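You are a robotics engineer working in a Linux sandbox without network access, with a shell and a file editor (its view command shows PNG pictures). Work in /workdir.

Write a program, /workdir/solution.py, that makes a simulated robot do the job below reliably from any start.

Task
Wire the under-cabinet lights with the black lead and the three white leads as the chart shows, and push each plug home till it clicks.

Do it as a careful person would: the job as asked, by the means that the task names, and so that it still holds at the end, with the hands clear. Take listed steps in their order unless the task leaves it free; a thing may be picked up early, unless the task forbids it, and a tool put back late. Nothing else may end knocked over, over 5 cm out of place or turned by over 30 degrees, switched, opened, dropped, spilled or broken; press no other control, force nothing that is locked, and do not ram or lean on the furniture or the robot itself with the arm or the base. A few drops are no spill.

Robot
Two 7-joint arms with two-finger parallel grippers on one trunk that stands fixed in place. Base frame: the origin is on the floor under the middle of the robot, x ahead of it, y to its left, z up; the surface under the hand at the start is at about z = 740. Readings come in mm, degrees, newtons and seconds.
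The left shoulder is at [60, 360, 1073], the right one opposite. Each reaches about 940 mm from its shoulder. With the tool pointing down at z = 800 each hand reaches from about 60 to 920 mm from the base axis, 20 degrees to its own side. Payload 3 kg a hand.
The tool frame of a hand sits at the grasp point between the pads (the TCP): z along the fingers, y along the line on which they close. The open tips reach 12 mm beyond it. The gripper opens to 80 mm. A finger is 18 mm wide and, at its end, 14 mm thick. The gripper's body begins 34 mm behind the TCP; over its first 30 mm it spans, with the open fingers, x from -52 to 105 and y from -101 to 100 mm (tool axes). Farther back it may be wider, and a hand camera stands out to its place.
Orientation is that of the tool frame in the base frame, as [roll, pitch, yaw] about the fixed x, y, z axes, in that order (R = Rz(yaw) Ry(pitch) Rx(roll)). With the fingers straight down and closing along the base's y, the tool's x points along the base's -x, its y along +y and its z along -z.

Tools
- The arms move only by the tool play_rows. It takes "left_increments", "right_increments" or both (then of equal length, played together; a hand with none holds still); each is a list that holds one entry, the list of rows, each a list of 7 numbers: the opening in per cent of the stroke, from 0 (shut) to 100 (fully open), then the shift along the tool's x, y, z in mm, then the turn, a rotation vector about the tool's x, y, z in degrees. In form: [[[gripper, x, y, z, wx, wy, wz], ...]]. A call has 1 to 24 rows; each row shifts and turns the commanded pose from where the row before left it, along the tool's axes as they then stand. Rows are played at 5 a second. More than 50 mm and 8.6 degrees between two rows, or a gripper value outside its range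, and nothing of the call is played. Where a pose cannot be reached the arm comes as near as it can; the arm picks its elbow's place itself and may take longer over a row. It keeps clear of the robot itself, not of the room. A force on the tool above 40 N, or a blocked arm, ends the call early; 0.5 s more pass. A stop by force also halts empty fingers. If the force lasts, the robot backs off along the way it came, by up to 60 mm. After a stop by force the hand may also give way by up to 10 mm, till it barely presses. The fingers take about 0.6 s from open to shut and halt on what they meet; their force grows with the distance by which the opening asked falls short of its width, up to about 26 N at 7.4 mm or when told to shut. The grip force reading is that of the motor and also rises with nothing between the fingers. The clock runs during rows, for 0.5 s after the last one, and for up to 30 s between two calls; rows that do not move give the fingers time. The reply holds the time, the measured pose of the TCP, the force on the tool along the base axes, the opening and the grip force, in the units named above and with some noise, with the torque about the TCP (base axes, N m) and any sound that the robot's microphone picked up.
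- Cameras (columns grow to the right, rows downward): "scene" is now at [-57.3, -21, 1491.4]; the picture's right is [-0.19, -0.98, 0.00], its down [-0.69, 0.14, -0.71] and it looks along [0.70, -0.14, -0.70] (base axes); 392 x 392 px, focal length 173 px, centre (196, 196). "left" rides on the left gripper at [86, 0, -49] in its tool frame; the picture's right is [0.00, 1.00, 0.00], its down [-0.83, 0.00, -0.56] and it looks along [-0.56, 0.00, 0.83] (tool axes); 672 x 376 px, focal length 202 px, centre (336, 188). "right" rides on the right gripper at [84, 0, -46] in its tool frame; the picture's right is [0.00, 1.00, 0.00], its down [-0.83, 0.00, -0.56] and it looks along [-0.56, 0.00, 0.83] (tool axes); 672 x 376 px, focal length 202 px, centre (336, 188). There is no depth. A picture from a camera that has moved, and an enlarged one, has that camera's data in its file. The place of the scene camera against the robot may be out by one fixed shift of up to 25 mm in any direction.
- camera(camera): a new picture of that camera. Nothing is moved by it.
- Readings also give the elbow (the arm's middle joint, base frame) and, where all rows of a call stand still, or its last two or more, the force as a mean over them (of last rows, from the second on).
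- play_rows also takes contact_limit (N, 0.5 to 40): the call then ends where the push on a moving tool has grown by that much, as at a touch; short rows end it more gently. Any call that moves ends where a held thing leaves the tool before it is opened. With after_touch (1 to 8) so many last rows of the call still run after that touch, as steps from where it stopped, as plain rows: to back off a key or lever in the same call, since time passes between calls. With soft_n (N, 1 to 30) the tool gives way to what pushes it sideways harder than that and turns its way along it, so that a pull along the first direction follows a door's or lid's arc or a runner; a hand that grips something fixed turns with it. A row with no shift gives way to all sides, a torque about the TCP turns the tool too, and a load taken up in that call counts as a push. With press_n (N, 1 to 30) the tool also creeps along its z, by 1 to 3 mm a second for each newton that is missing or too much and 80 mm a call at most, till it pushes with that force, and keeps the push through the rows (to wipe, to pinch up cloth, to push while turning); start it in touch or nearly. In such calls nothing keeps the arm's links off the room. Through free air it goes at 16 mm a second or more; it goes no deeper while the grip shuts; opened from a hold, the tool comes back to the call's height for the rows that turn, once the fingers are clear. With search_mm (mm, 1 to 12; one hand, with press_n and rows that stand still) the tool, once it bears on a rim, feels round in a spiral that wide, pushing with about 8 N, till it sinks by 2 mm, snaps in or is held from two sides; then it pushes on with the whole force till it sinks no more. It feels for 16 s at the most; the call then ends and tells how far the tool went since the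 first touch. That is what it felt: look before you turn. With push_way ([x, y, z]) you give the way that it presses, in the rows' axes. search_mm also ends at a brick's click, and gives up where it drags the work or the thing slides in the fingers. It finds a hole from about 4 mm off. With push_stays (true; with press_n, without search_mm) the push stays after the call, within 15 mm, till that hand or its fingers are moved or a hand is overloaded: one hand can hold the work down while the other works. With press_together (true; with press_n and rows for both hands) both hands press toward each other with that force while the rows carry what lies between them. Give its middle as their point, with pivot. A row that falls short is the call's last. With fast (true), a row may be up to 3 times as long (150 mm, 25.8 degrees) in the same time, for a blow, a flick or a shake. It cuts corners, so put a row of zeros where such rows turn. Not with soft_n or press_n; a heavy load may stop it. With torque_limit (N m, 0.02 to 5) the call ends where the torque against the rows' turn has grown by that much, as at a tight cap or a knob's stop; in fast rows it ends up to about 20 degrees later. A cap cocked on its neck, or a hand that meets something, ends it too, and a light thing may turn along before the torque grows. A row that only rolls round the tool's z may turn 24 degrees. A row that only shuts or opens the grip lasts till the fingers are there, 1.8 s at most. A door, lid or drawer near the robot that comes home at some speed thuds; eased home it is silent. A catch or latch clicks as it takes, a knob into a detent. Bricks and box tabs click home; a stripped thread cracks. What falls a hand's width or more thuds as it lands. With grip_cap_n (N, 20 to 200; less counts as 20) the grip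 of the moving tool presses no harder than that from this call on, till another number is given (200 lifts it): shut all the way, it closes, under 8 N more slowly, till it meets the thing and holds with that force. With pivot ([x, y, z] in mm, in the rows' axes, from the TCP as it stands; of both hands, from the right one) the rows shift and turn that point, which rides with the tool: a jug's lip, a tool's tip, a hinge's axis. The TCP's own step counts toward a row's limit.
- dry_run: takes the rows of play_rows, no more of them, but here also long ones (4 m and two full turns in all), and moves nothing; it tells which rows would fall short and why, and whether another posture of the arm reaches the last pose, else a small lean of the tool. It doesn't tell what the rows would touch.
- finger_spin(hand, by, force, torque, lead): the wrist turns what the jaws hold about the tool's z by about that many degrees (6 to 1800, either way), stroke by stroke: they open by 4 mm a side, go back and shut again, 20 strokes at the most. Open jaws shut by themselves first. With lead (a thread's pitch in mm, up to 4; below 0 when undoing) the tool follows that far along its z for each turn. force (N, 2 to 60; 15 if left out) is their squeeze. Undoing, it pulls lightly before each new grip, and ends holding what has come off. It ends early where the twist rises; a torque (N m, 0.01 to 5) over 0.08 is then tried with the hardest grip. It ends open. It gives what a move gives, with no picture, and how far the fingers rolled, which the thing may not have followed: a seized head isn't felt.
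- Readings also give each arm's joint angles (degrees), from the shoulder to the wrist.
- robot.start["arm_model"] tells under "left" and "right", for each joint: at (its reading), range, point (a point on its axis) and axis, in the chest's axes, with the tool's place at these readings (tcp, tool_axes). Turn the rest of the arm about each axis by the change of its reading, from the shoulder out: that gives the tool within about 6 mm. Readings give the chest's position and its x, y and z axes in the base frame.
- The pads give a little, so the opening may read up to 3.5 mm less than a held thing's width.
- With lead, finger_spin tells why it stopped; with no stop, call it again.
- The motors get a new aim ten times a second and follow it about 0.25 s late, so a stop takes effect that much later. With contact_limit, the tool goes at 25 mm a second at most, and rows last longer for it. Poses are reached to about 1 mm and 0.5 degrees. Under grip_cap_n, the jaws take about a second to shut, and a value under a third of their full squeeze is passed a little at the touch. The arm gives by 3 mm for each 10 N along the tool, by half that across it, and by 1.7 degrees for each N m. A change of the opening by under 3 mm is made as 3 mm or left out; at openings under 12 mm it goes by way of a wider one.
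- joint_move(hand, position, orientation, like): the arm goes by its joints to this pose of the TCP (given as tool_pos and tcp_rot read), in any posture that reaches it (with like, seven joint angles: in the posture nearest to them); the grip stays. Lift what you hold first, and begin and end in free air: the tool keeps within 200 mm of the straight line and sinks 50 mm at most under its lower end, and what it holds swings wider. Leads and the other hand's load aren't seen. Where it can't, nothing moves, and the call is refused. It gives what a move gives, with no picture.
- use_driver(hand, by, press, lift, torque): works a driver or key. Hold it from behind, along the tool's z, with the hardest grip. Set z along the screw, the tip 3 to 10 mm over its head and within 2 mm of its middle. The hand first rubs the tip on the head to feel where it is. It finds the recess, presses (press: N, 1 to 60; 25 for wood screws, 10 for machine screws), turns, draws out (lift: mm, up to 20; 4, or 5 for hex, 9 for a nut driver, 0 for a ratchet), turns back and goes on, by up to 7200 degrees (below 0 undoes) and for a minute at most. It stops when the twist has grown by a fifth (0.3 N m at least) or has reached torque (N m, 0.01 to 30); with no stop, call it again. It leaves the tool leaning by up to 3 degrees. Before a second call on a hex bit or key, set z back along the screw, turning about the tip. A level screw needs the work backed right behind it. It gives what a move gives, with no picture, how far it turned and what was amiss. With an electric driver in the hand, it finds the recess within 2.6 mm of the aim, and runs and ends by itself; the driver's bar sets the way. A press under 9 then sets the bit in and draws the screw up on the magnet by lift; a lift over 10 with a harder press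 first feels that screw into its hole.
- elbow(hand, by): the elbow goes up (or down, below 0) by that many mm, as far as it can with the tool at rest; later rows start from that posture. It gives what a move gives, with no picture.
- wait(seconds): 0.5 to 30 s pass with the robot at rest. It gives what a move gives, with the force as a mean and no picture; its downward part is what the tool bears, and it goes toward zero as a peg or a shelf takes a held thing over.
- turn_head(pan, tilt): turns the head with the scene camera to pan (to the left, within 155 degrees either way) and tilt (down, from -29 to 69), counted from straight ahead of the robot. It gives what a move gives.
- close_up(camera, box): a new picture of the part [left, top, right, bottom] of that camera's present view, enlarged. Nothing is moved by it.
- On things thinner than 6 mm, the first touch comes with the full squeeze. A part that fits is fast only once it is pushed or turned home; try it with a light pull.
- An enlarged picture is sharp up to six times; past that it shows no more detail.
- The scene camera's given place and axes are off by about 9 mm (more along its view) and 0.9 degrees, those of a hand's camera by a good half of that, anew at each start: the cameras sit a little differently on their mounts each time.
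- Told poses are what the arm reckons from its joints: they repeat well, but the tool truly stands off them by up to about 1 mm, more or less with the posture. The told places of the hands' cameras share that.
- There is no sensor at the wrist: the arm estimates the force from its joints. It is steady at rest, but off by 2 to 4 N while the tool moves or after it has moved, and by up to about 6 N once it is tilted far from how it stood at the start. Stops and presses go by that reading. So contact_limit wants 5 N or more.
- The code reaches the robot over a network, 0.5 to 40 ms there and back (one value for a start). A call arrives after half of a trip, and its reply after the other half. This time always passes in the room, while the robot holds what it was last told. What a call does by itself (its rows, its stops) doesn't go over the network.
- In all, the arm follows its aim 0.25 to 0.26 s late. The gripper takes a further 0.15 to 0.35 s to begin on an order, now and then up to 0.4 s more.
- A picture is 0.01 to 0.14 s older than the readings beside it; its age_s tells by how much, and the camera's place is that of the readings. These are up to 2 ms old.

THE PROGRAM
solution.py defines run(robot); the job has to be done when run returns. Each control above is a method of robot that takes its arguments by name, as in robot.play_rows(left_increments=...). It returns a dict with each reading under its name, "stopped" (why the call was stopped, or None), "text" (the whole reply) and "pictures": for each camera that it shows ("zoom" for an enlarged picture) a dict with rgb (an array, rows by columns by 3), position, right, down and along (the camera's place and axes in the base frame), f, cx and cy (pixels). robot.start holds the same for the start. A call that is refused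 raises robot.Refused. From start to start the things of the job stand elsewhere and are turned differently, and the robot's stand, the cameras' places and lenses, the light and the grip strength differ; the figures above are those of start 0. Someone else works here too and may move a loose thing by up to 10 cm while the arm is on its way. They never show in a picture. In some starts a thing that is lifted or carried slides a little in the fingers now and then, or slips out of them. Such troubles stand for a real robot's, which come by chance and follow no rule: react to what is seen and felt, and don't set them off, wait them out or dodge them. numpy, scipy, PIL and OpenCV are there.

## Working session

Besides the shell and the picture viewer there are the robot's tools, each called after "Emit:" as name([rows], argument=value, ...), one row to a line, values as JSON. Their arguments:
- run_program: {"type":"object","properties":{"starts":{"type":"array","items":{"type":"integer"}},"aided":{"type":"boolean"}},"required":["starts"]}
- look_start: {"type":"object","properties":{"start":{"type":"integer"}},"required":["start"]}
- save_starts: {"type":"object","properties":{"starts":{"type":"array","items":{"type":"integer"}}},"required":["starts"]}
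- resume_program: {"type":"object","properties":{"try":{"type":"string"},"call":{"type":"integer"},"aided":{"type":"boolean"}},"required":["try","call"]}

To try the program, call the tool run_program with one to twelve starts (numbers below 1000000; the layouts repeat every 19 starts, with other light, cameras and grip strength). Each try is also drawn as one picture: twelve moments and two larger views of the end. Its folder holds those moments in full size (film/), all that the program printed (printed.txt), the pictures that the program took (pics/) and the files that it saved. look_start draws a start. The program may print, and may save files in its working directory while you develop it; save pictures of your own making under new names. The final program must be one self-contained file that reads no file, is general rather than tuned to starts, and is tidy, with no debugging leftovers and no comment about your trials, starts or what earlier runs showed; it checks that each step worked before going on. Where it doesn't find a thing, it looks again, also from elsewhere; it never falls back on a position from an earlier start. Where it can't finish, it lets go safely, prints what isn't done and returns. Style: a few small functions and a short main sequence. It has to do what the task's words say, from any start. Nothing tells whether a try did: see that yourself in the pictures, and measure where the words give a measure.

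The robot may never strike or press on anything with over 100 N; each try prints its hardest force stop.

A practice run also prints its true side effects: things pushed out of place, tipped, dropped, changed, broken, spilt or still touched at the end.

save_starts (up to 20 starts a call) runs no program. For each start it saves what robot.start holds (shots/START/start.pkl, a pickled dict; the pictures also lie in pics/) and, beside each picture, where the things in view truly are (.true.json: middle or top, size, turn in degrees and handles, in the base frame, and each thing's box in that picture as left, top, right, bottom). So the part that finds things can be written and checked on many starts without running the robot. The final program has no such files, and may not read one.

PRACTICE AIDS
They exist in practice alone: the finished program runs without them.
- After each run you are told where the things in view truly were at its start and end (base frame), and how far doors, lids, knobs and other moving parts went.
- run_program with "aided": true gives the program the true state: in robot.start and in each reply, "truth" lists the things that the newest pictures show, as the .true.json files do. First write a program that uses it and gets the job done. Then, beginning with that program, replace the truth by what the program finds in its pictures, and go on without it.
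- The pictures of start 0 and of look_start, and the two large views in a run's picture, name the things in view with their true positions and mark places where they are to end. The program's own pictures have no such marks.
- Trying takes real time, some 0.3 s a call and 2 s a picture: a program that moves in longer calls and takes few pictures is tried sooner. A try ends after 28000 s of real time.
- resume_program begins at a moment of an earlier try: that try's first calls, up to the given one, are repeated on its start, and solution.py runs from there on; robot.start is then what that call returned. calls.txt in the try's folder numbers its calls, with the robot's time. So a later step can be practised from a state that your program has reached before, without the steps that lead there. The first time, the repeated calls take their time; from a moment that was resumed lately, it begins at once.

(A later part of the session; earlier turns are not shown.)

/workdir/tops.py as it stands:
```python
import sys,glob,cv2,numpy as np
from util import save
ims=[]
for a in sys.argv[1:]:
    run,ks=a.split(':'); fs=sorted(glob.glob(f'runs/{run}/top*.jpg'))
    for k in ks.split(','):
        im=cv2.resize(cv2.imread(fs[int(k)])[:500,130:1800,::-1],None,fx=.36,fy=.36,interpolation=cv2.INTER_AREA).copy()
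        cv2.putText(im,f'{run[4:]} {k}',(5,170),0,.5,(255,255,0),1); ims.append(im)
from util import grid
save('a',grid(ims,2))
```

View /workdir/v/a.png

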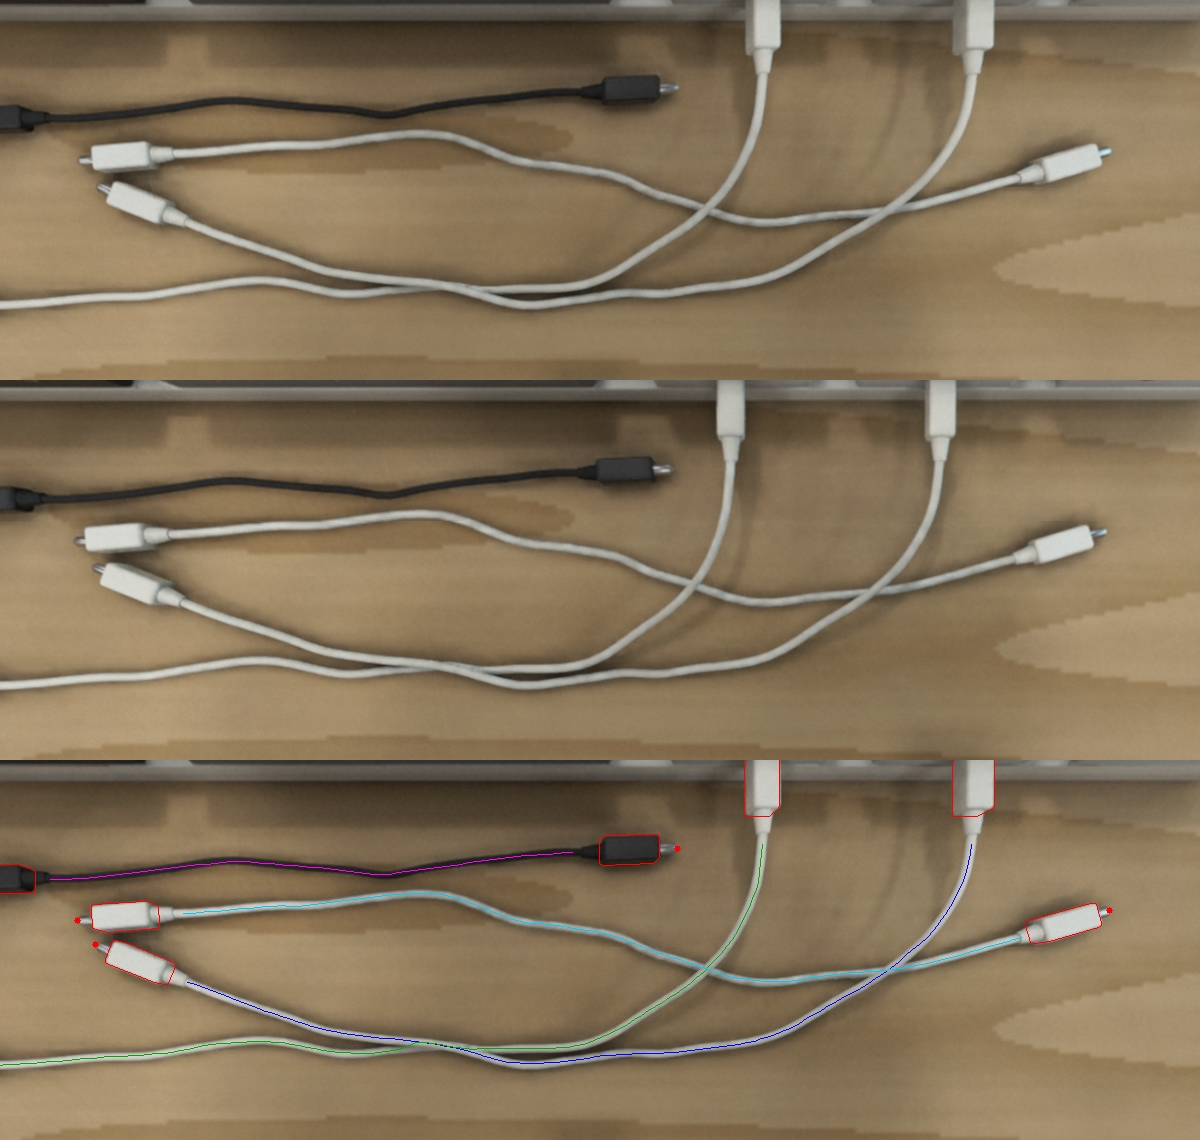

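```bash
cd /workdir; rm -f v/a.png; python3 tops.py 012_start14:0,1 012_start13:0,1,2,3 012_start16:0,1 012_start16:-5,-4 012_start8:-5,-4; grep -h stopped runs/012_start{13,16,6}/log.txt | cut -c1-150; grep -n -i stop runs/012_start{13,6}/calls.txt runs/012_start{13,6}/printed.txt | head; for s in 13 16 6; do awk '/step/{print}' runs/012_start$s/log.txt | tr -d '[]' | awk '{if ($8<m) m=$8} END{print m}'; done
```

```text
 slid stopped in row 16 (right hand): the force on the tool passed its limit at 40 N (the readings are from after the stop); the commanded pose is now
 down stopped in row 6 (left hand): the force on the tool changed by as much as was asked; the commanded pose now lies on the row's line, as far along
 slid stopped in row 5 (left hand): the force on the tool passed its limit at 40 N (the readings are from after the stop); the commanded pose is now t
-31.
-30.5
-27.8
```

View /workdir/v/a.png

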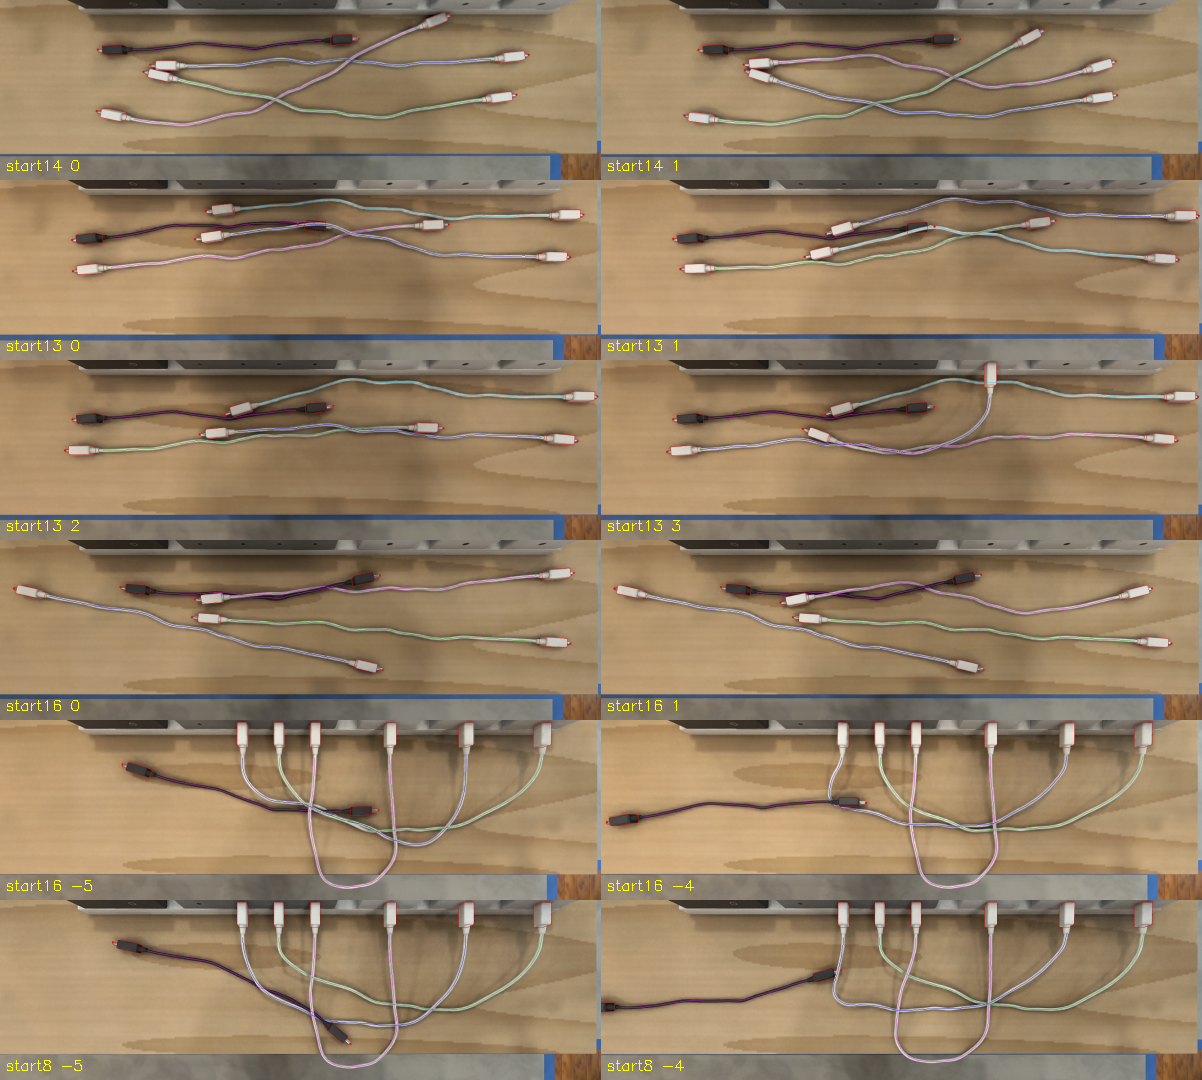

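```bash
cd /workdir && ls && cat build.sh && wc -l src/*.py && cat src/a_head.py src/b_view.py src/c_hand.py
```

```text
ba0.py
base.py
build.sh
collect.py
dev.py
lib.py
log.txt
pics
runs
shots
show.sh
solution.py
src
start0
t1.py
t2.py
t3.py
tops.py
util.py
v
#!/bin/sh
cd /workdir; cat src/[a-y]_*.py > solution.py; python3 -c "import solution"
   38 src/a_head.py
   56 src/b_view.py
   95 src/c_hand.py
   85 src/d_rail.py
  250 src/e_leads.py
  198 src/f_work.py
  138 src/g_plan.py
   49 src/x_debug.py
   30 src/y_main.py
  939 total
"""Wires the under-cabinet lights: reads the chart, follows each lead in the pictures and pushes its plugs home.

Lengths are in mm and angles in degrees. The rail's frame has its origin in the mouth of the socket DIMMER 3,
x into the boxes, y along the row to the left and z up.
"""
import itertools
from dataclasses import dataclass, field
from functools import partial

import cv2
import numpy as np
from scipy import ndimage, sparse
from scipy.optimize import least_squares, linear_sum_assignment
from scipy.spatial.transform import Rotation

# The parts.
SOCKETS = {'OUT': 227, 'IN': 144, '1': 90, '2': 45, '3': 0, 'A': -93, 'B': -188, 'C': -283}  # A to C: the lamps
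LAMPS = 'ABC'
ORDER = ['A', 'B', 'C', '3', '2', '1', 'IN', 'OUT']   # no plug has to be carried back over a finished lead
BENCH, BOX_TOP, LAMP_TOP = -36.0, 16.0, 22.0   # heights in the rail's frame
BENCH_Z = 740.0

DOWN = np.diag([-1.0, 1.0, -1.0])
X, Y, Z = np.eye(3)


class Trouble(Exception):
    """A step that did not work."""


def turn(axes, *angles):
    return Rotation.from_euler(axes, angles if len(axes) > 1 else angles[0], degrees=True).as_matrix()


def blur(image, sigma):
    return cv2.GaussianBlur(np.asarray(image, np.float32), (0, 0), sigma)


# ---------------------------------------------------------------- pictures

class View:
    """A picture with its camera's pose, corrected by the shift and turn `fix` along the camera's own axes."""

    def __init__(self, picture, fix=np.zeros(6)):
        self.picture, self.rgb, self.f = picture, picture['rgb'], picture['f']
        axes = np.array([picture['right'], picture['down'], picture['along']], float).T
        self.eye = np.asarray(picture['position'], float) + axes @ fix[:3]
        self.axes = axes @ Rotation.from_rotvec(fix[3:], degrees=True).as_matrix()
        self.centre = np.array([picture['cx'], picture['cy']]) - 0.5

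    def project(self, points):
        q = (points - self.eye) @ self.axes
        return self.centre + self.f * q[..., :2] / np.maximum(q[..., 2:], 1e-3)

    def warp(self, points):
        """The colours seen at a grid of points; black where the picture does not show them."""
        pixels = np.clip(self.project(points), -9, 9999).astype(np.float32)
        return cv2.remap(self.rgb, pixels, None, cv2.INTER_LINEAR).astype(np.float32)

    def shows(self, points, margin=1):
        pixels = self.project(points)
        return ((pixels >= margin) & (pixels <= np.array(self.rgb.shape[1::-1]) - 1 - margin)).all(-1)


def grid(xs, ys, zs):
    """Points on a plane, as rows by columns by 3; one of the three arguments is a single number."""
    return np.stack(np.meshgrid(xs, ys, zs, indexing='ij'), -1).squeeze().astype(float)


def warmth(rgb):
    """High on wood, near zero on white, grey and black things."""
    return (rgb[..., 0] - rgb[..., 2]) / (rgb[..., 0] + rgb[..., 2] + 20)


@dataclass
class Frame:
    origin: np.ndarray
    axes: np.ndarray

    def __call__(self, points):
        return self.origin + np.asarray(points, float) @ self.axes.T

    def local(self, points):
        return (points - self.origin) @ self.axes


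def upright(pose):
    return Frame(np.array(pose[:3], float), turn('z', pose[3]))


def socket_point(name):
    return np.array([0.0, SOCKETS[name], 0.0])


# ---------------------------------------------------------------- hands

def attitude(angles):
    """The tool's axes for (yaw, roll, lean). With all three zero it points down and its camera is on the robot's side."""
    return turn('ZXY', angles[0], angles[1], -angles[2]) @ DOWN


class Hand:
    def __init__(self, robot, side):
        self.robot, self.side, self.sign = robot, side, 1 if side == 'left' else -1
        self.fix, self.rail_pose, self.opening, self.parked = np.zeros(6), None, 80.0, False
        self.angles = np.zeros(3)
        self.take(robot.start)
        view = View(robot.start['pictures'][side])
        self.mount = Frame(self.tool.local(view.eye), self.tool.axes.T @ view.axes)
        self.lens = {k: view.picture[k] for k in ('rgb', 'f', 'cx', 'cy')}

    @property
    def rail(self):
        return upright(self.rail_pose)

    def take(self, reply):
        """Keeps the readings of a reply."""
        self.reply = reply
        self.tool = Frame(np.array(reply[self.side + '_tool_pos'], float), turn('xyz', *reply[self.side + '_tcp_rot']))
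        self.force = np.array(reply[self.side + '_wrist_force'], float)
        self.width = reply[self.side + '_gripper_width']
        yaw, roll, lean = Rotation.from_matrix(self.tool.axes @ DOWN).as_euler('ZXY', degrees=True)
        self.angles = np.array([self.angles[0] + (yaw - self.angles[0] + 180) % 360 - 180, roll, -lean])
        return reply

    def rows(self, poses, speed=200.0):
        """Rows that lead through the poses, each a position and (yaw, roll, lean), at `speed` mm a second."""
        rows, place, angles, axes = [], self.tool.origin, self.angles, self.tool.axes
        for goal, goal_angles in poses:
            shift, change = np.asarray(goal) - place, np.asarray(goal_angles) - angles
            count = int(np.ceil(max(np.linalg.norm(shift) * 5 / speed, np.linalg.norm(change) / 7.5, 1e-3)))
            for i in range(1, count + 1):
                after = attitude(angles + change * i / count)
                spin = Rotation.from_matrix(axes.T @ after).as_rotvec(degrees=True)
                rows.append([self.opening / 0.8, *(shift @ axes / count), *spin])
                axes = after
            place, angles = place + shift, angles + change
        return np.array(rows).tolist()

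    def still(self, count):
        return [[self.opening / 0.8] + [0.0] * 6] * count

    def play(self, rows, **options):
        self.parked = False
        for i in range(0, len(rows), 24):
            self.take(self.robot.play_rows(**{self.side + '_increments': [rows[i:i + 24]]}, **options))
            if self.reply['stopped']:
                break
        return self.reply

    def move(self, *poses, speed=200.0, **options):
        """Moves through the poses and comes to rest; tells whether nothing stopped it."""
        return not self.play(self.rows(poses, speed) + self.still(2), **options)['stopped']

    def grip(self, opening):
        self.opening = opening
        self.play(self.still(1))
        self.play(self.still(2))

    def rise(self, height=BENCH_Z + 110):
        if self.tool.origin[2] < height - 5:
            self.move(([*self.tool.origin[:2], height], self.angles))

    def park(self):
        if not self.parked:
            self.rise()
            self.move(([480, 400 * self.sign, BENCH_Z + 260], (0, 0, 0)))
            self.parked = True

    def camera(self):
        """The camera as it stands now, for working out where things will be in its picture."""
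        right, down, along = (self.tool.axes @ self.mount.axes).T
        pose = dict(position=self.tool(self.mount.origin), right=right, down=down, along=along)
        return View({**self.lens, **pose}, self.fix)

    def look(self, points=None):
        """A picture, enlarged to the given points of the room if there are any."""
        if points is None:
            return View(self.robot.camera(camera=self.side)['pictures'][self.side], self.fix)
        camera = self.camera()
        pixels, size = camera.project(np.reshape(points, (-1, 3))), np.array(camera.rgb.shape[1::-1])
        span = size * np.clip((np.ptp(pixels, axis=0) / size).max(), 1 / 6, 1)
        corner = np.clip((pixels.min(0) + pixels.max(0) - span) / 2, 0, size - span)
        return self.enlarge([int(round(v)) for v in (*corner, *(corner + span))])

    def enlarge(self, box):
        return View(self.robot.close_up(camera=self.side, box=box)['pictures']['zoom'], self.fix)
```

```bash
cd /workdir && cat src/d_rail.py src/e_leads.py
```

```text
# ---------------------------------------------------------------- the rail and the cameras' true places

def rail_sketch(points):
    """Brightness and warmth of the row of boxes, seen from above, at points in the rail's frame."""
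    x, y = points[..., 0], points[..., 1]
    shade = np.full(x.shape, 0.55, np.float32)
    boxes = [(192, 297, 0.15), (-27, 169, 0.38)] + [(SOCKETS[n] - 36, SOCKETS[n] + 36, 0.65) for n in LAMPS]
    for right, left, grey in boxes:
        shade[(x > -20) & (x < 68) & (y > right) & (y < left)] = grey
    for name in LAMPS:
        shade[np.hypot(x - 45, y - SOCKETS[name]) < 19] = 0.85
    return shade, ((x < -25) | (x > 68) | (y > 300) | (y < -325)).astype(np.float32)


def find_rail(view):
    """The rail's rough pose (x, y, z, yaw) in a picture from above, or None."""
    sketch = rail_sketch(grid(np.arange(-50, 84, 2), np.arange(-330, 316, 2), 0))
    best = (0.9, None)
    for yaw in np.arange(-24, 25, 1.5):
        points = upright([700, 0, BENCH_Z - BENCH + BOX_TOP, yaw])(grid(np.arange(-250, 350, 2), np.arange(-620, 620, 2), 0))
        rgb = view.warp(points)
        match = sum(cv2.matchTemplate(a, b, cv2.TM_CCOEFF_NORMED) for a, b in zip((rgb.mean(2), warmth(rgb)), sketch))
        i, j = np.unravel_index(match.argmax(), match.shape)
        if match[i, j] > best[0]:
            best = (match[i, j], np.array([*points[i + 25, j + 165, :2], BENCH_Z - BENCH, yaw]))
    return best[1]


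def find_holes(view, rail, names, reach):
    """Pixels of those sockets' mouths that the picture shows within `reach` of where the rail has them."""
    steps = np.arange(-reach - 7, reach + 7.1, 0.25)
    radius = np.hypot(*np.mgrid[-28:29, -28:29]) / 4
    dark, rim = (radius < 3.2) * 1.0, (abs(radius - 3.6) < 0.4) * 1.0
    patterns = [blur(p, 2) for p in (-dark, rim - 0.7 * dark, rim)]
    found = {}
    for name in names:
        points = rail(socket_point(name) + grid(0, steps, steps))
        grey = view.warp(points).mean(2)
        match = np.max([cv2.matchTemplate(grey, p, cv2.TM_CCOEFF_NORMED) for p in patterns], axis=0)
        match[ndimage.minimum_filter(view.shows(points), 57)[28:-28, 28:-28] == 0] = 0
        i, j = np.unravel_index(match.argmax(), match.shape)
        if match[i, j] > 0.75 and 0 < min(i, j) and max(i, j) < len(match) - 1:
            peak = [(a - c) / (2 * (a - 2 * b + c) - 1e-9) for a, b, c in (match[i - 1:i + 2, j], match[i, j - 1:j + 2])]
            found[name] = view.project(points[i + 28, j + 28] + rail.axes @ [0, *peak] / 4)
    return found


def fit_camera(sightings, rough):
    """The camera's correction and the rail's pose that best explain the sighted sockets, and each one's error."""
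    prior, spread = np.r_[np.zeros(6), rough], np.array([6, 6, 9, 0.6, 0.6, 0.6, 30, 30, 1.5, 3])

    def errors(x):
        rail = upright(x[6:])
        return np.array([(View(view.picture, x[:6]).project(rail(socket_point(name))) - pixel) * 200 / view.f
                         for view, name, pixel in sightings])

    x = prior
    for scale in (2.0, 0.3):
        x = least_squares(lambda x: np.r_[errors(x).ravel(), 0.15 * (x - prior) / spread], x,
                          loss='cauchy', f_scale=scale, x_scale=spread).x
    return x[:6], x[6:], np.linalg.norm(errors(x), axis=1)


def calibrate(hand, rough):
    """Looks at the sockets from several sides to learn where the rail is and how the camera sits on the hand."""
    middle = socket_point('1' if hand.sign > 0 else 'A')
    stations = [((-75, 0, 50), 0, 20), ((-70, -30, 60), 40, 15), ((-70, 30, 60), -40, 15), ((-60, 0, 85), 0, -5),
                ((-65, 100 * hand.sign, 45), 0, 10), ((-90, -40, 70), 25, 20), ((-90, 40, 70), -25, 20)]
    hand.rail_pose, views = rough, []
    for place, yaw, lean in stations:
        hand.move((hand.rail(middle + place), (hand.rail_pose[3] + yaw, 0, lean)))
        aim = middle + [0, place[1] + 80 * np.sin(np.radians(yaw)), 0]
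        views.append(hand.look(hand.rail(aim + grid(0, [-130, 130], [-25, 25]))))
        for reach in (20, 4):
            sightings = [(view, name, pixel) for view in views for name, pixel
                         in find_holes(View(view.picture, hand.fix), hand.rail, SOCKETS, reach).items()]
            if sightings:
                hand.fix, hand.rail_pose, errors = fit_camera(sightings, rough)
        good = [view for (view, _, _), error in zip(sightings, errors) if error < 0.6] if sightings else []
        if len(good) >= 14 and len(set(good)) >= 5:
            print('calib', hand.side, len(sightings), len(good), hand.fix.round(2), hand.rail_pose.round(2), np.median(errors).round(2), errors.max().round(2))  # DEV
            return
    raise Trouble(f'the {hand.side} camera did not find the sockets')


# ---------------------------------------------------------------- plugs and leads

def ring(x, radius):
    angles = np.linspace(0, 2 * np.pi, 16, endpoint=False)
    return np.c_[np.full(16, x), radius * np.cos(angles), radius * np.sin(angles)]


def rounded_box(half, radius):
    ball = np.vstack([ring(radius * np.sin(a), radius * np.cos(a)) for a in np.radians([-90, -45, 0, 45, 90])])
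    return np.vstack([np.multiply(s, np.subtract(half, radius)) + ball for s in itertools.product((-1, 1), repeat=3)])


# A plug's convex parts. Its frame lies in the middle of the body, with x along the pin.
BODY, RELIEF = rounded_box((14, 6, 6), 1.5), np.vstack([ring(-14, 4.2), ring(-24, 3)])
PIN, STUB = np.vstack([ring(14, 2.75), ring(22.5, 2.75), ring(24, 1.4)]), np.vstack([ring(-24, 2), ring(-36, 2)])
RAIL_BLOCK = np.array(list(itertools.product((-2, 68), (-325, 300), (BENCH, BOX_TOP))))
CORD = {'white': 426.5, 'black': 265.0}   # lengths between the plugs


@dataclass(eq=False)
class Plug:
    """A plug, in the rail's frame."""
    colour: str
    middle: np.ndarray
    yaw: float
    socket: str = None
    mate: 'Plug' = field(default=None, repr=False)
    cord: np.ndarray = field(default=None, repr=False)   # the way of its cord, from here to the mate

    @property
    def frame(self):
        return upright([*self.middle, self.yaw])


def colour_for(socket):
    return 'black' if socket in ('OUT', 'IN') else 'white'


def seated(socket):
    return Plug(colour_for(socket), socket_point(socket) - 14 * X, 0.0, socket)


def top_view(views, rail, xs, ys, scale=2):
    """Pictures taken from one place, joined into one that looks straight down; its pose is in the rail's frame."""
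    eye, height = rail.local(views[0].eye), BENCH + 2
    points = rail(grid(np.arange(xs[1], xs[0], -1 / scale), np.arange(ys[1], ys[0], -1 / scale), height))
    rgb, done = np.zeros(points.shape, np.float32), np.zeros(points.shape[:2], bool)
    for view in views:
        part, shown = view.warp(points), view.shows(points)
        if (shown & done).sum() > 500:
            part *= rgb[shown & done].mean(0) / part[shown & done].mean(0)
        rgb[shown & ~done] = part[shown & ~done]
        done |= shown
    rgb = rgb[tuple(ndimage.distance_transform_edt(~done, return_distances=False, return_indices=True))]
    return View(dict(rgb=rgb, position=eye, right=-Y, down=-X, along=-Z, f=scale * (eye[2] - height), shown=done,
                     cx=(ys[1] - eye[1]) * scale + 0.5, cy=(xs[1] - eye[0]) * scale + 0.5))


def tones(top, seats=()):
    """Maps of a view from above: where the bench is, where it is bare, and how surely a pixel is white or black."""
    rgb, shown = blur(top.rgb, 0.8) + 8, top.picture['shown']
    tint, light = np.log(rgb[..., 0] / rgb[..., 2]), rgb.mean(2)
    tint -= np.percentile(tint[shown], 65)
    bare = (tint > -0.2) & (tint < 0.3) & shown
    rows, columns = (np.flatnonzero(ndimage.median_filter(bare.mean(axis), 41) > 0.3) for axis in (1, 0))
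    bench = np.zeros(bare.shape, np.uint8)
    bench[:rows.max(initial=0) + 1, :columns.max(initial=0) + 1] = 1
    for part in [RAIL_BLOCK] + [plug.frame(BODY * 1.3) for plug in seats]:
        cv2.fillConvexPoly(bench, cv2.convexHull(top.project(part).astype(np.int32)), 0)
    bare &= bench > 0
    shade = light / np.sqrt(np.median(light[bare]) * (blur(light * bare, 20) + 0.1) / (blur(bare, 20) + 1e-3))
    plain, dark = np.clip((-tint - 0.12) / 0.2, 0, 1), np.clip((0.88 - shade) / 0.16, 0, 1)
    maps = dict(white=plain * (1 - dark), black=np.maximum(plain, np.clip((0.5 - shade) / 0.15, 0, 1)) * dark)
    return dict(bench=bench > 0, bare=bare, **{k: np.where(bench, m, 0.3).astype(np.float32) for k, m in maps.items()})


def silhouette(view, frame, parts, corner, size):
    """The parts as the camera would see them, in a square of the picture."""
    mask = np.zeros((size, size), np.uint8)
    for part in parts:
        pixels = np.round((view.project(frame(part)) - corner) * 16).astype(np.int32)
        cv2.fillConvexPoly(mask, cv2.convexHull(pixels), 1, shift=4)
    return mask > 0


def fit_plug(top, maps, plug, turns, reach):
    """The plug that fits the picture best within `reach` pixels and some turns of the given one, and its score."""
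    half = 100
    corner = np.round(top.project(plug.middle)).astype(int) - half
    own, other = (cv2.getRectSubPix(maps[colour], (2 * (half + reach),) * 2, (corner + half - 0.5).tolist())
                  for colour in sorted(CORD, key=lambda c: c != plug.colour))
    best = (-9, plug)
    for yaw in plug.yaw + np.asarray(turns):
        body, tail, pin = (silhouette(top, upright([*plug.middle, yaw]), parts, corner, 2 * half)
                           for parts in ([BODY], [RELIEF, STUB], [PIN]))
        distance = cv2.distanceTransform((~(body | tail | pin)).astype(np.uint8), cv2.DIST_L2, 3)
        body, tail, pin, round_it = (a / np.float32(max(a.sum(), 1)) for a in
                                     (body, tail & ~body, pin & ~body, (distance > 0) & (distance < 7)))
        match = (cv2.matchTemplate(own, 0.75 * body + 0.2 * tail + 0.05 * pin - 0.8 * round_it, cv2.TM_CCORR)
                 + cv2.matchTemplate(other, 0.4 * body + 0.1 * tail + 0.05 * pin - 0.15 * round_it, cv2.TM_CCORR))
        i, j = np.unravel_index(match.argmax(), match.shape)
        if match[i, j] > best[0]:
            shift = np.array([reach - i, reach - j, 0]) * (top.eye[2] - plug.middle[2]) / top.f
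            best = (match[i, j], Plug(plug.colour, plug.middle + shift, (yaw + 180) % 360 - 180))
    return best


def find_plugs(top, maps):
    """What looks like a loose plug on the bench, the clearest first, with its score."""
    found, kept = [], []
    for colour in CORD:
        thick = (blur(maps[colour], 7) - blur(maps[colour], 25)) * maps['bench']
        peaks = np.argwhere((thick == ndimage.maximum_filter(thick, 21)) & (thick > 0.3))
        for row, column in sorted(peaks, key=lambda peak: -thick[tuple(peak)])[:16]:
            ray = top.axes @ [*(np.array([column, row]) - top.centre) / top.f, 1]
            _, plug = fit_plug(top, maps, Plug(colour, top.eye + ray * (top.eye[2] - BENCH - 6), 0.0), range(0, 360, 10), 24)
            found.append(fit_plug(top, maps, plug, range(-8, 9, 2), 6))
    for score, plug in sorted(found, key=lambda f: -f[0]):
        if all((abs(p.frame.local(plug.middle)[:2]) > (26, 10)).any() for _, p in kept):
            kept.append((score, plug))
    return kept


def ridges(top, colour):
    """For 36 directions, what it costs to take each pixel for the middle of a cord that runs that way."""
    image = np.log(top.rgb[..., 2] + 10) if colour == 'white' else -np.log(top.rgb[..., 0] + 10)
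    x, y = -np.mgrid[-12:13, -12:13] / 2
    costs = []
    for angle in np.radians(np.arange(0, 180, 5)):
        along, across = x * np.cos(angle) + y * np.sin(angle), y * np.cos(angle) - x * np.sin(angle)
        kernel = np.exp(-along ** 2 / 12 - across ** 2 / 0.8)
        middle = cv2.filter2D(image, -1, kernel / kernel.sum())
        left, right = (cv2.warpAffine(middle, np.array([[1, 0, side * np.cos(angle)], [0, 1, -side * np.sin(angle)]]),
                                      middle.shape[::-1], borderMode=cv2.BORDER_REPLICATE) for side in (5.6, -5.6))
        height = 0.6 * (middle - np.maximum(left, right)) + 0.4 * (middle - (left + right) / 2)
        costs.append(np.exp(-np.maximum(height, 0) / 0.12).astype(np.float16))
    return np.array(costs)


def cord_height(plug, distance):
    """A cord's usual height at some distance from its plug: it arches down from a socket."""
    share = np.clip(distance / (130 if plug.socket else 40), 0, 1)
    return plug.middle[2] + (BENCH + 2 - plug.middle[2]) * share ** 2 * (3 - 2 * share)


def follow_cord(top, costs, plug, ends):
    """Follows a cord from its plug with a beam of likely ways. Gives the cost and the way to each of the ends."""
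    step, length, bends = 4.0, CORD[plug.colour], np.radians([0, -3, 3, -7, 7, -12, 12, -20, 20])
    places, headings = plug.frame([[-24, side, 0] for side in np.arange(-2, 2.1, 0.5)]), np.full(9, np.radians(plug.yaw + 180))
    totals, trail, best = np.zeros(9), [], {end: (np.inf, None) for end in ends}
    for count in range(1, int((length + 40) / step)):
        parents = np.repeat(np.arange(len(places)), len(bends))
        bend = np.tile(bends, len(places))
        headings = headings[parents] + bend
        drop = max(cord_height(plug, count * step), *(cord_height(e, length - count * step) for e in ends)) - places[0, 2]
        run = np.sqrt(step ** 2 - drop ** 2)
        before, places = places[parents], places[parents] + np.c_[run * np.cos(headings), run * np.sin(headings), 0 * bend + drop]
        a, b = top.project(before), top.project(places)
        way = np.round(np.degrees(np.arctan2(*(a - b).T)) / 5).astype(int) % 36
        column, row = np.clip(np.round((a + b) / 2).astype(int), 0, np.array(costs.shape[:0:-1]) - 1).T
        totals = totals[parents] + costs[way, row, column] + 6 * bend ** 2
        order = np.argsort(totals)
        cells = np.round(np.c_[places[order, :2] * 1.3, np.degrees(headings[order]) / 4]).astype(np.int64) @ [1 << 32, 1 << 16, 1]
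        keep = order[np.sort(np.unique(cells, return_index=True)[1])[:1200]]
        places, headings, totals = places[keep], headings[keep], totals[keep]
        trail.append((places, parents[keep]))
        for end in ends:
            gap = end.frame.local(places) + 24 * X
            excess = (count * step - gap[:, 0] - length) / (9 if plug.socket else 4)
            arrival = (totals * length / (count * step) + np.minimum(gap[:, 1] ** 2 / 4, 50) + np.maximum(abs(gap[:, 0]) - 4, 0)
                       + 6 * (1 - np.cos(headings - np.radians(end.yaw))) + 6 * np.log1p(excess ** 2 / 4))
            if arrival.min() < best[end][0]:
                best[end] = (arrival.min(), (count, arrival.argmin()))
    return {end: (cost, way_back(trail[:at[0]], at[1])) for end, (cost, at) in best.items()}


def way_back(trail, index):
    way = []
    for places, parents in reversed(trail):
        way.append(places[index])
        index = parents[index]
    return np.array(way[::-1])


def pairings(plugs):
    if not plugs:
        yield []
    for other in plugs[1:]:
        for rest in pairings([p for p in plugs[1:] if p is not other]):
            yield [(plugs[0], other)] + rest


def join_plugs(top, plugs, chart):
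    """Gives each of the plugs its mate and its cord. Tells the worst cord's cost and the lead over the next best pairing."""
    costs, ways = ridges(top, plugs[0].colour), {}
    for i, plug in enumerate(plugs[:-1]):
        done = [p for p in plugs if p.socket and p.socket == chart.get(plug.socket)]
        ends = [p for p in plugs[i + 1:] if p in done or not (done or plug.socket and p.socket)]
        ways.update({(plug, end): way for end, way in follow_cord(top, costs, plug, ends).items()} if ends else {})
    ranked = sorted(((sum(ways.get(pair, [1e3])[0] for pair in pairs), pairs) for pairs in pairings(plugs)), key=lambda r: r[0])
    for a, b in ranked[0][1]:
        a.mate, b.mate, a.cord, b.cord = b, a, ways[a, b][1], ways[a, b][1][::-1]
    return max(ways[pair][0] for pair in ranked[0][1]), ranked[1][0] - ranked[0][0] if len(ranked) > 1 else np.inf


def overview(hand, place):
    """A sharp view from above of the bench in front of the rail, with the camera at a place in the rail's frame."""
    angles = (hand.rail_pose[3], 0, -10)
    hand.rise()
    hand.move((hand.rail(place) - attitude(angles) @ hand.mount.origin, angles))
    boxes = [[left, top, left + 224, top + 125] for top in (0, 112) for left in (8, 224, 440)]
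    return top_view([hand.enlarge(box) for box in boxes], hand.rail, (-260, 20), (-450, 500))


def free_room(top, maps):
    """A function that tells how far points lie from the bench's edges and from anything thicker than a cord."""
    taken = cv2.morphologyEx((~maps['bare']).astype(np.uint8), cv2.MORPH_OPEN, np.ones((19, 19)))
    room = ndimage.distance_transform_edt(np.pad(taken[1:-1, 1:-1] == 0, 1)) / 2
    return lambda points: ndimage.map_coordinates(room, top.project(points).T[::-1], order=0)


def in_socket(top, plug):
    corner = np.round(top.project(plug.middle)).astype(int) - 100
    rear = silhouette(top, plug.frame, [np.minimum(BODY, (-6, 6, 6)), RELIEF], corner, 200)
    share = cv2.getRectSubPix(tones(top)[plug.colour], (200, 200), (corner + 99.5).tolist())[rear].mean()
    SHARES.append(round(float(share), 2))  # DEV
    return share > 0.6


def survey(hand, chart, seats):
    """All plugs with their mates and cords, and the free room. Looks again from elsewhere while there is a doubt."""
    for place in ([-130, 20, 300], [-110, 120 * hand.sign, 330], [-150, -60 * hand.sign, 330]):
        top = overview(hand, place)
        seats &= {socket for socket in seats if in_socket(top, seated(socket))}
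        maps, plugs, sure = tones(top, [seated(socket) for socket in seats]), [], True
        found = find_plugs(top, maps)
        for colour in CORD:
            wanted = [socket for socket in chart if colour_for(socket) == colour]
            loose = [f for f in found if f[1].colour == colour][:len(set(wanted) - seats)]
            group = [seated(socket) for socket in wanted if socket in seats] + [plug for _, plug in loose]
            cost, lead = join_plugs(top, group, chart) if len(group) == len(wanted) else (np.inf, 0)
            print(' survey', colour, [round(float(s), 2) for s, _ in loose], round(cost), np.round(lead))  # DEV
            sure &= cost < 40 and lead > 12
            plugs += group
        keep_top(top, plugs); print(' shares', SHARES); SHARES.clear()  # DEV
        if sure:
            return plugs, free_room(top, maps)
    raise Trouble('the leads could not be followed in the pictures')
```

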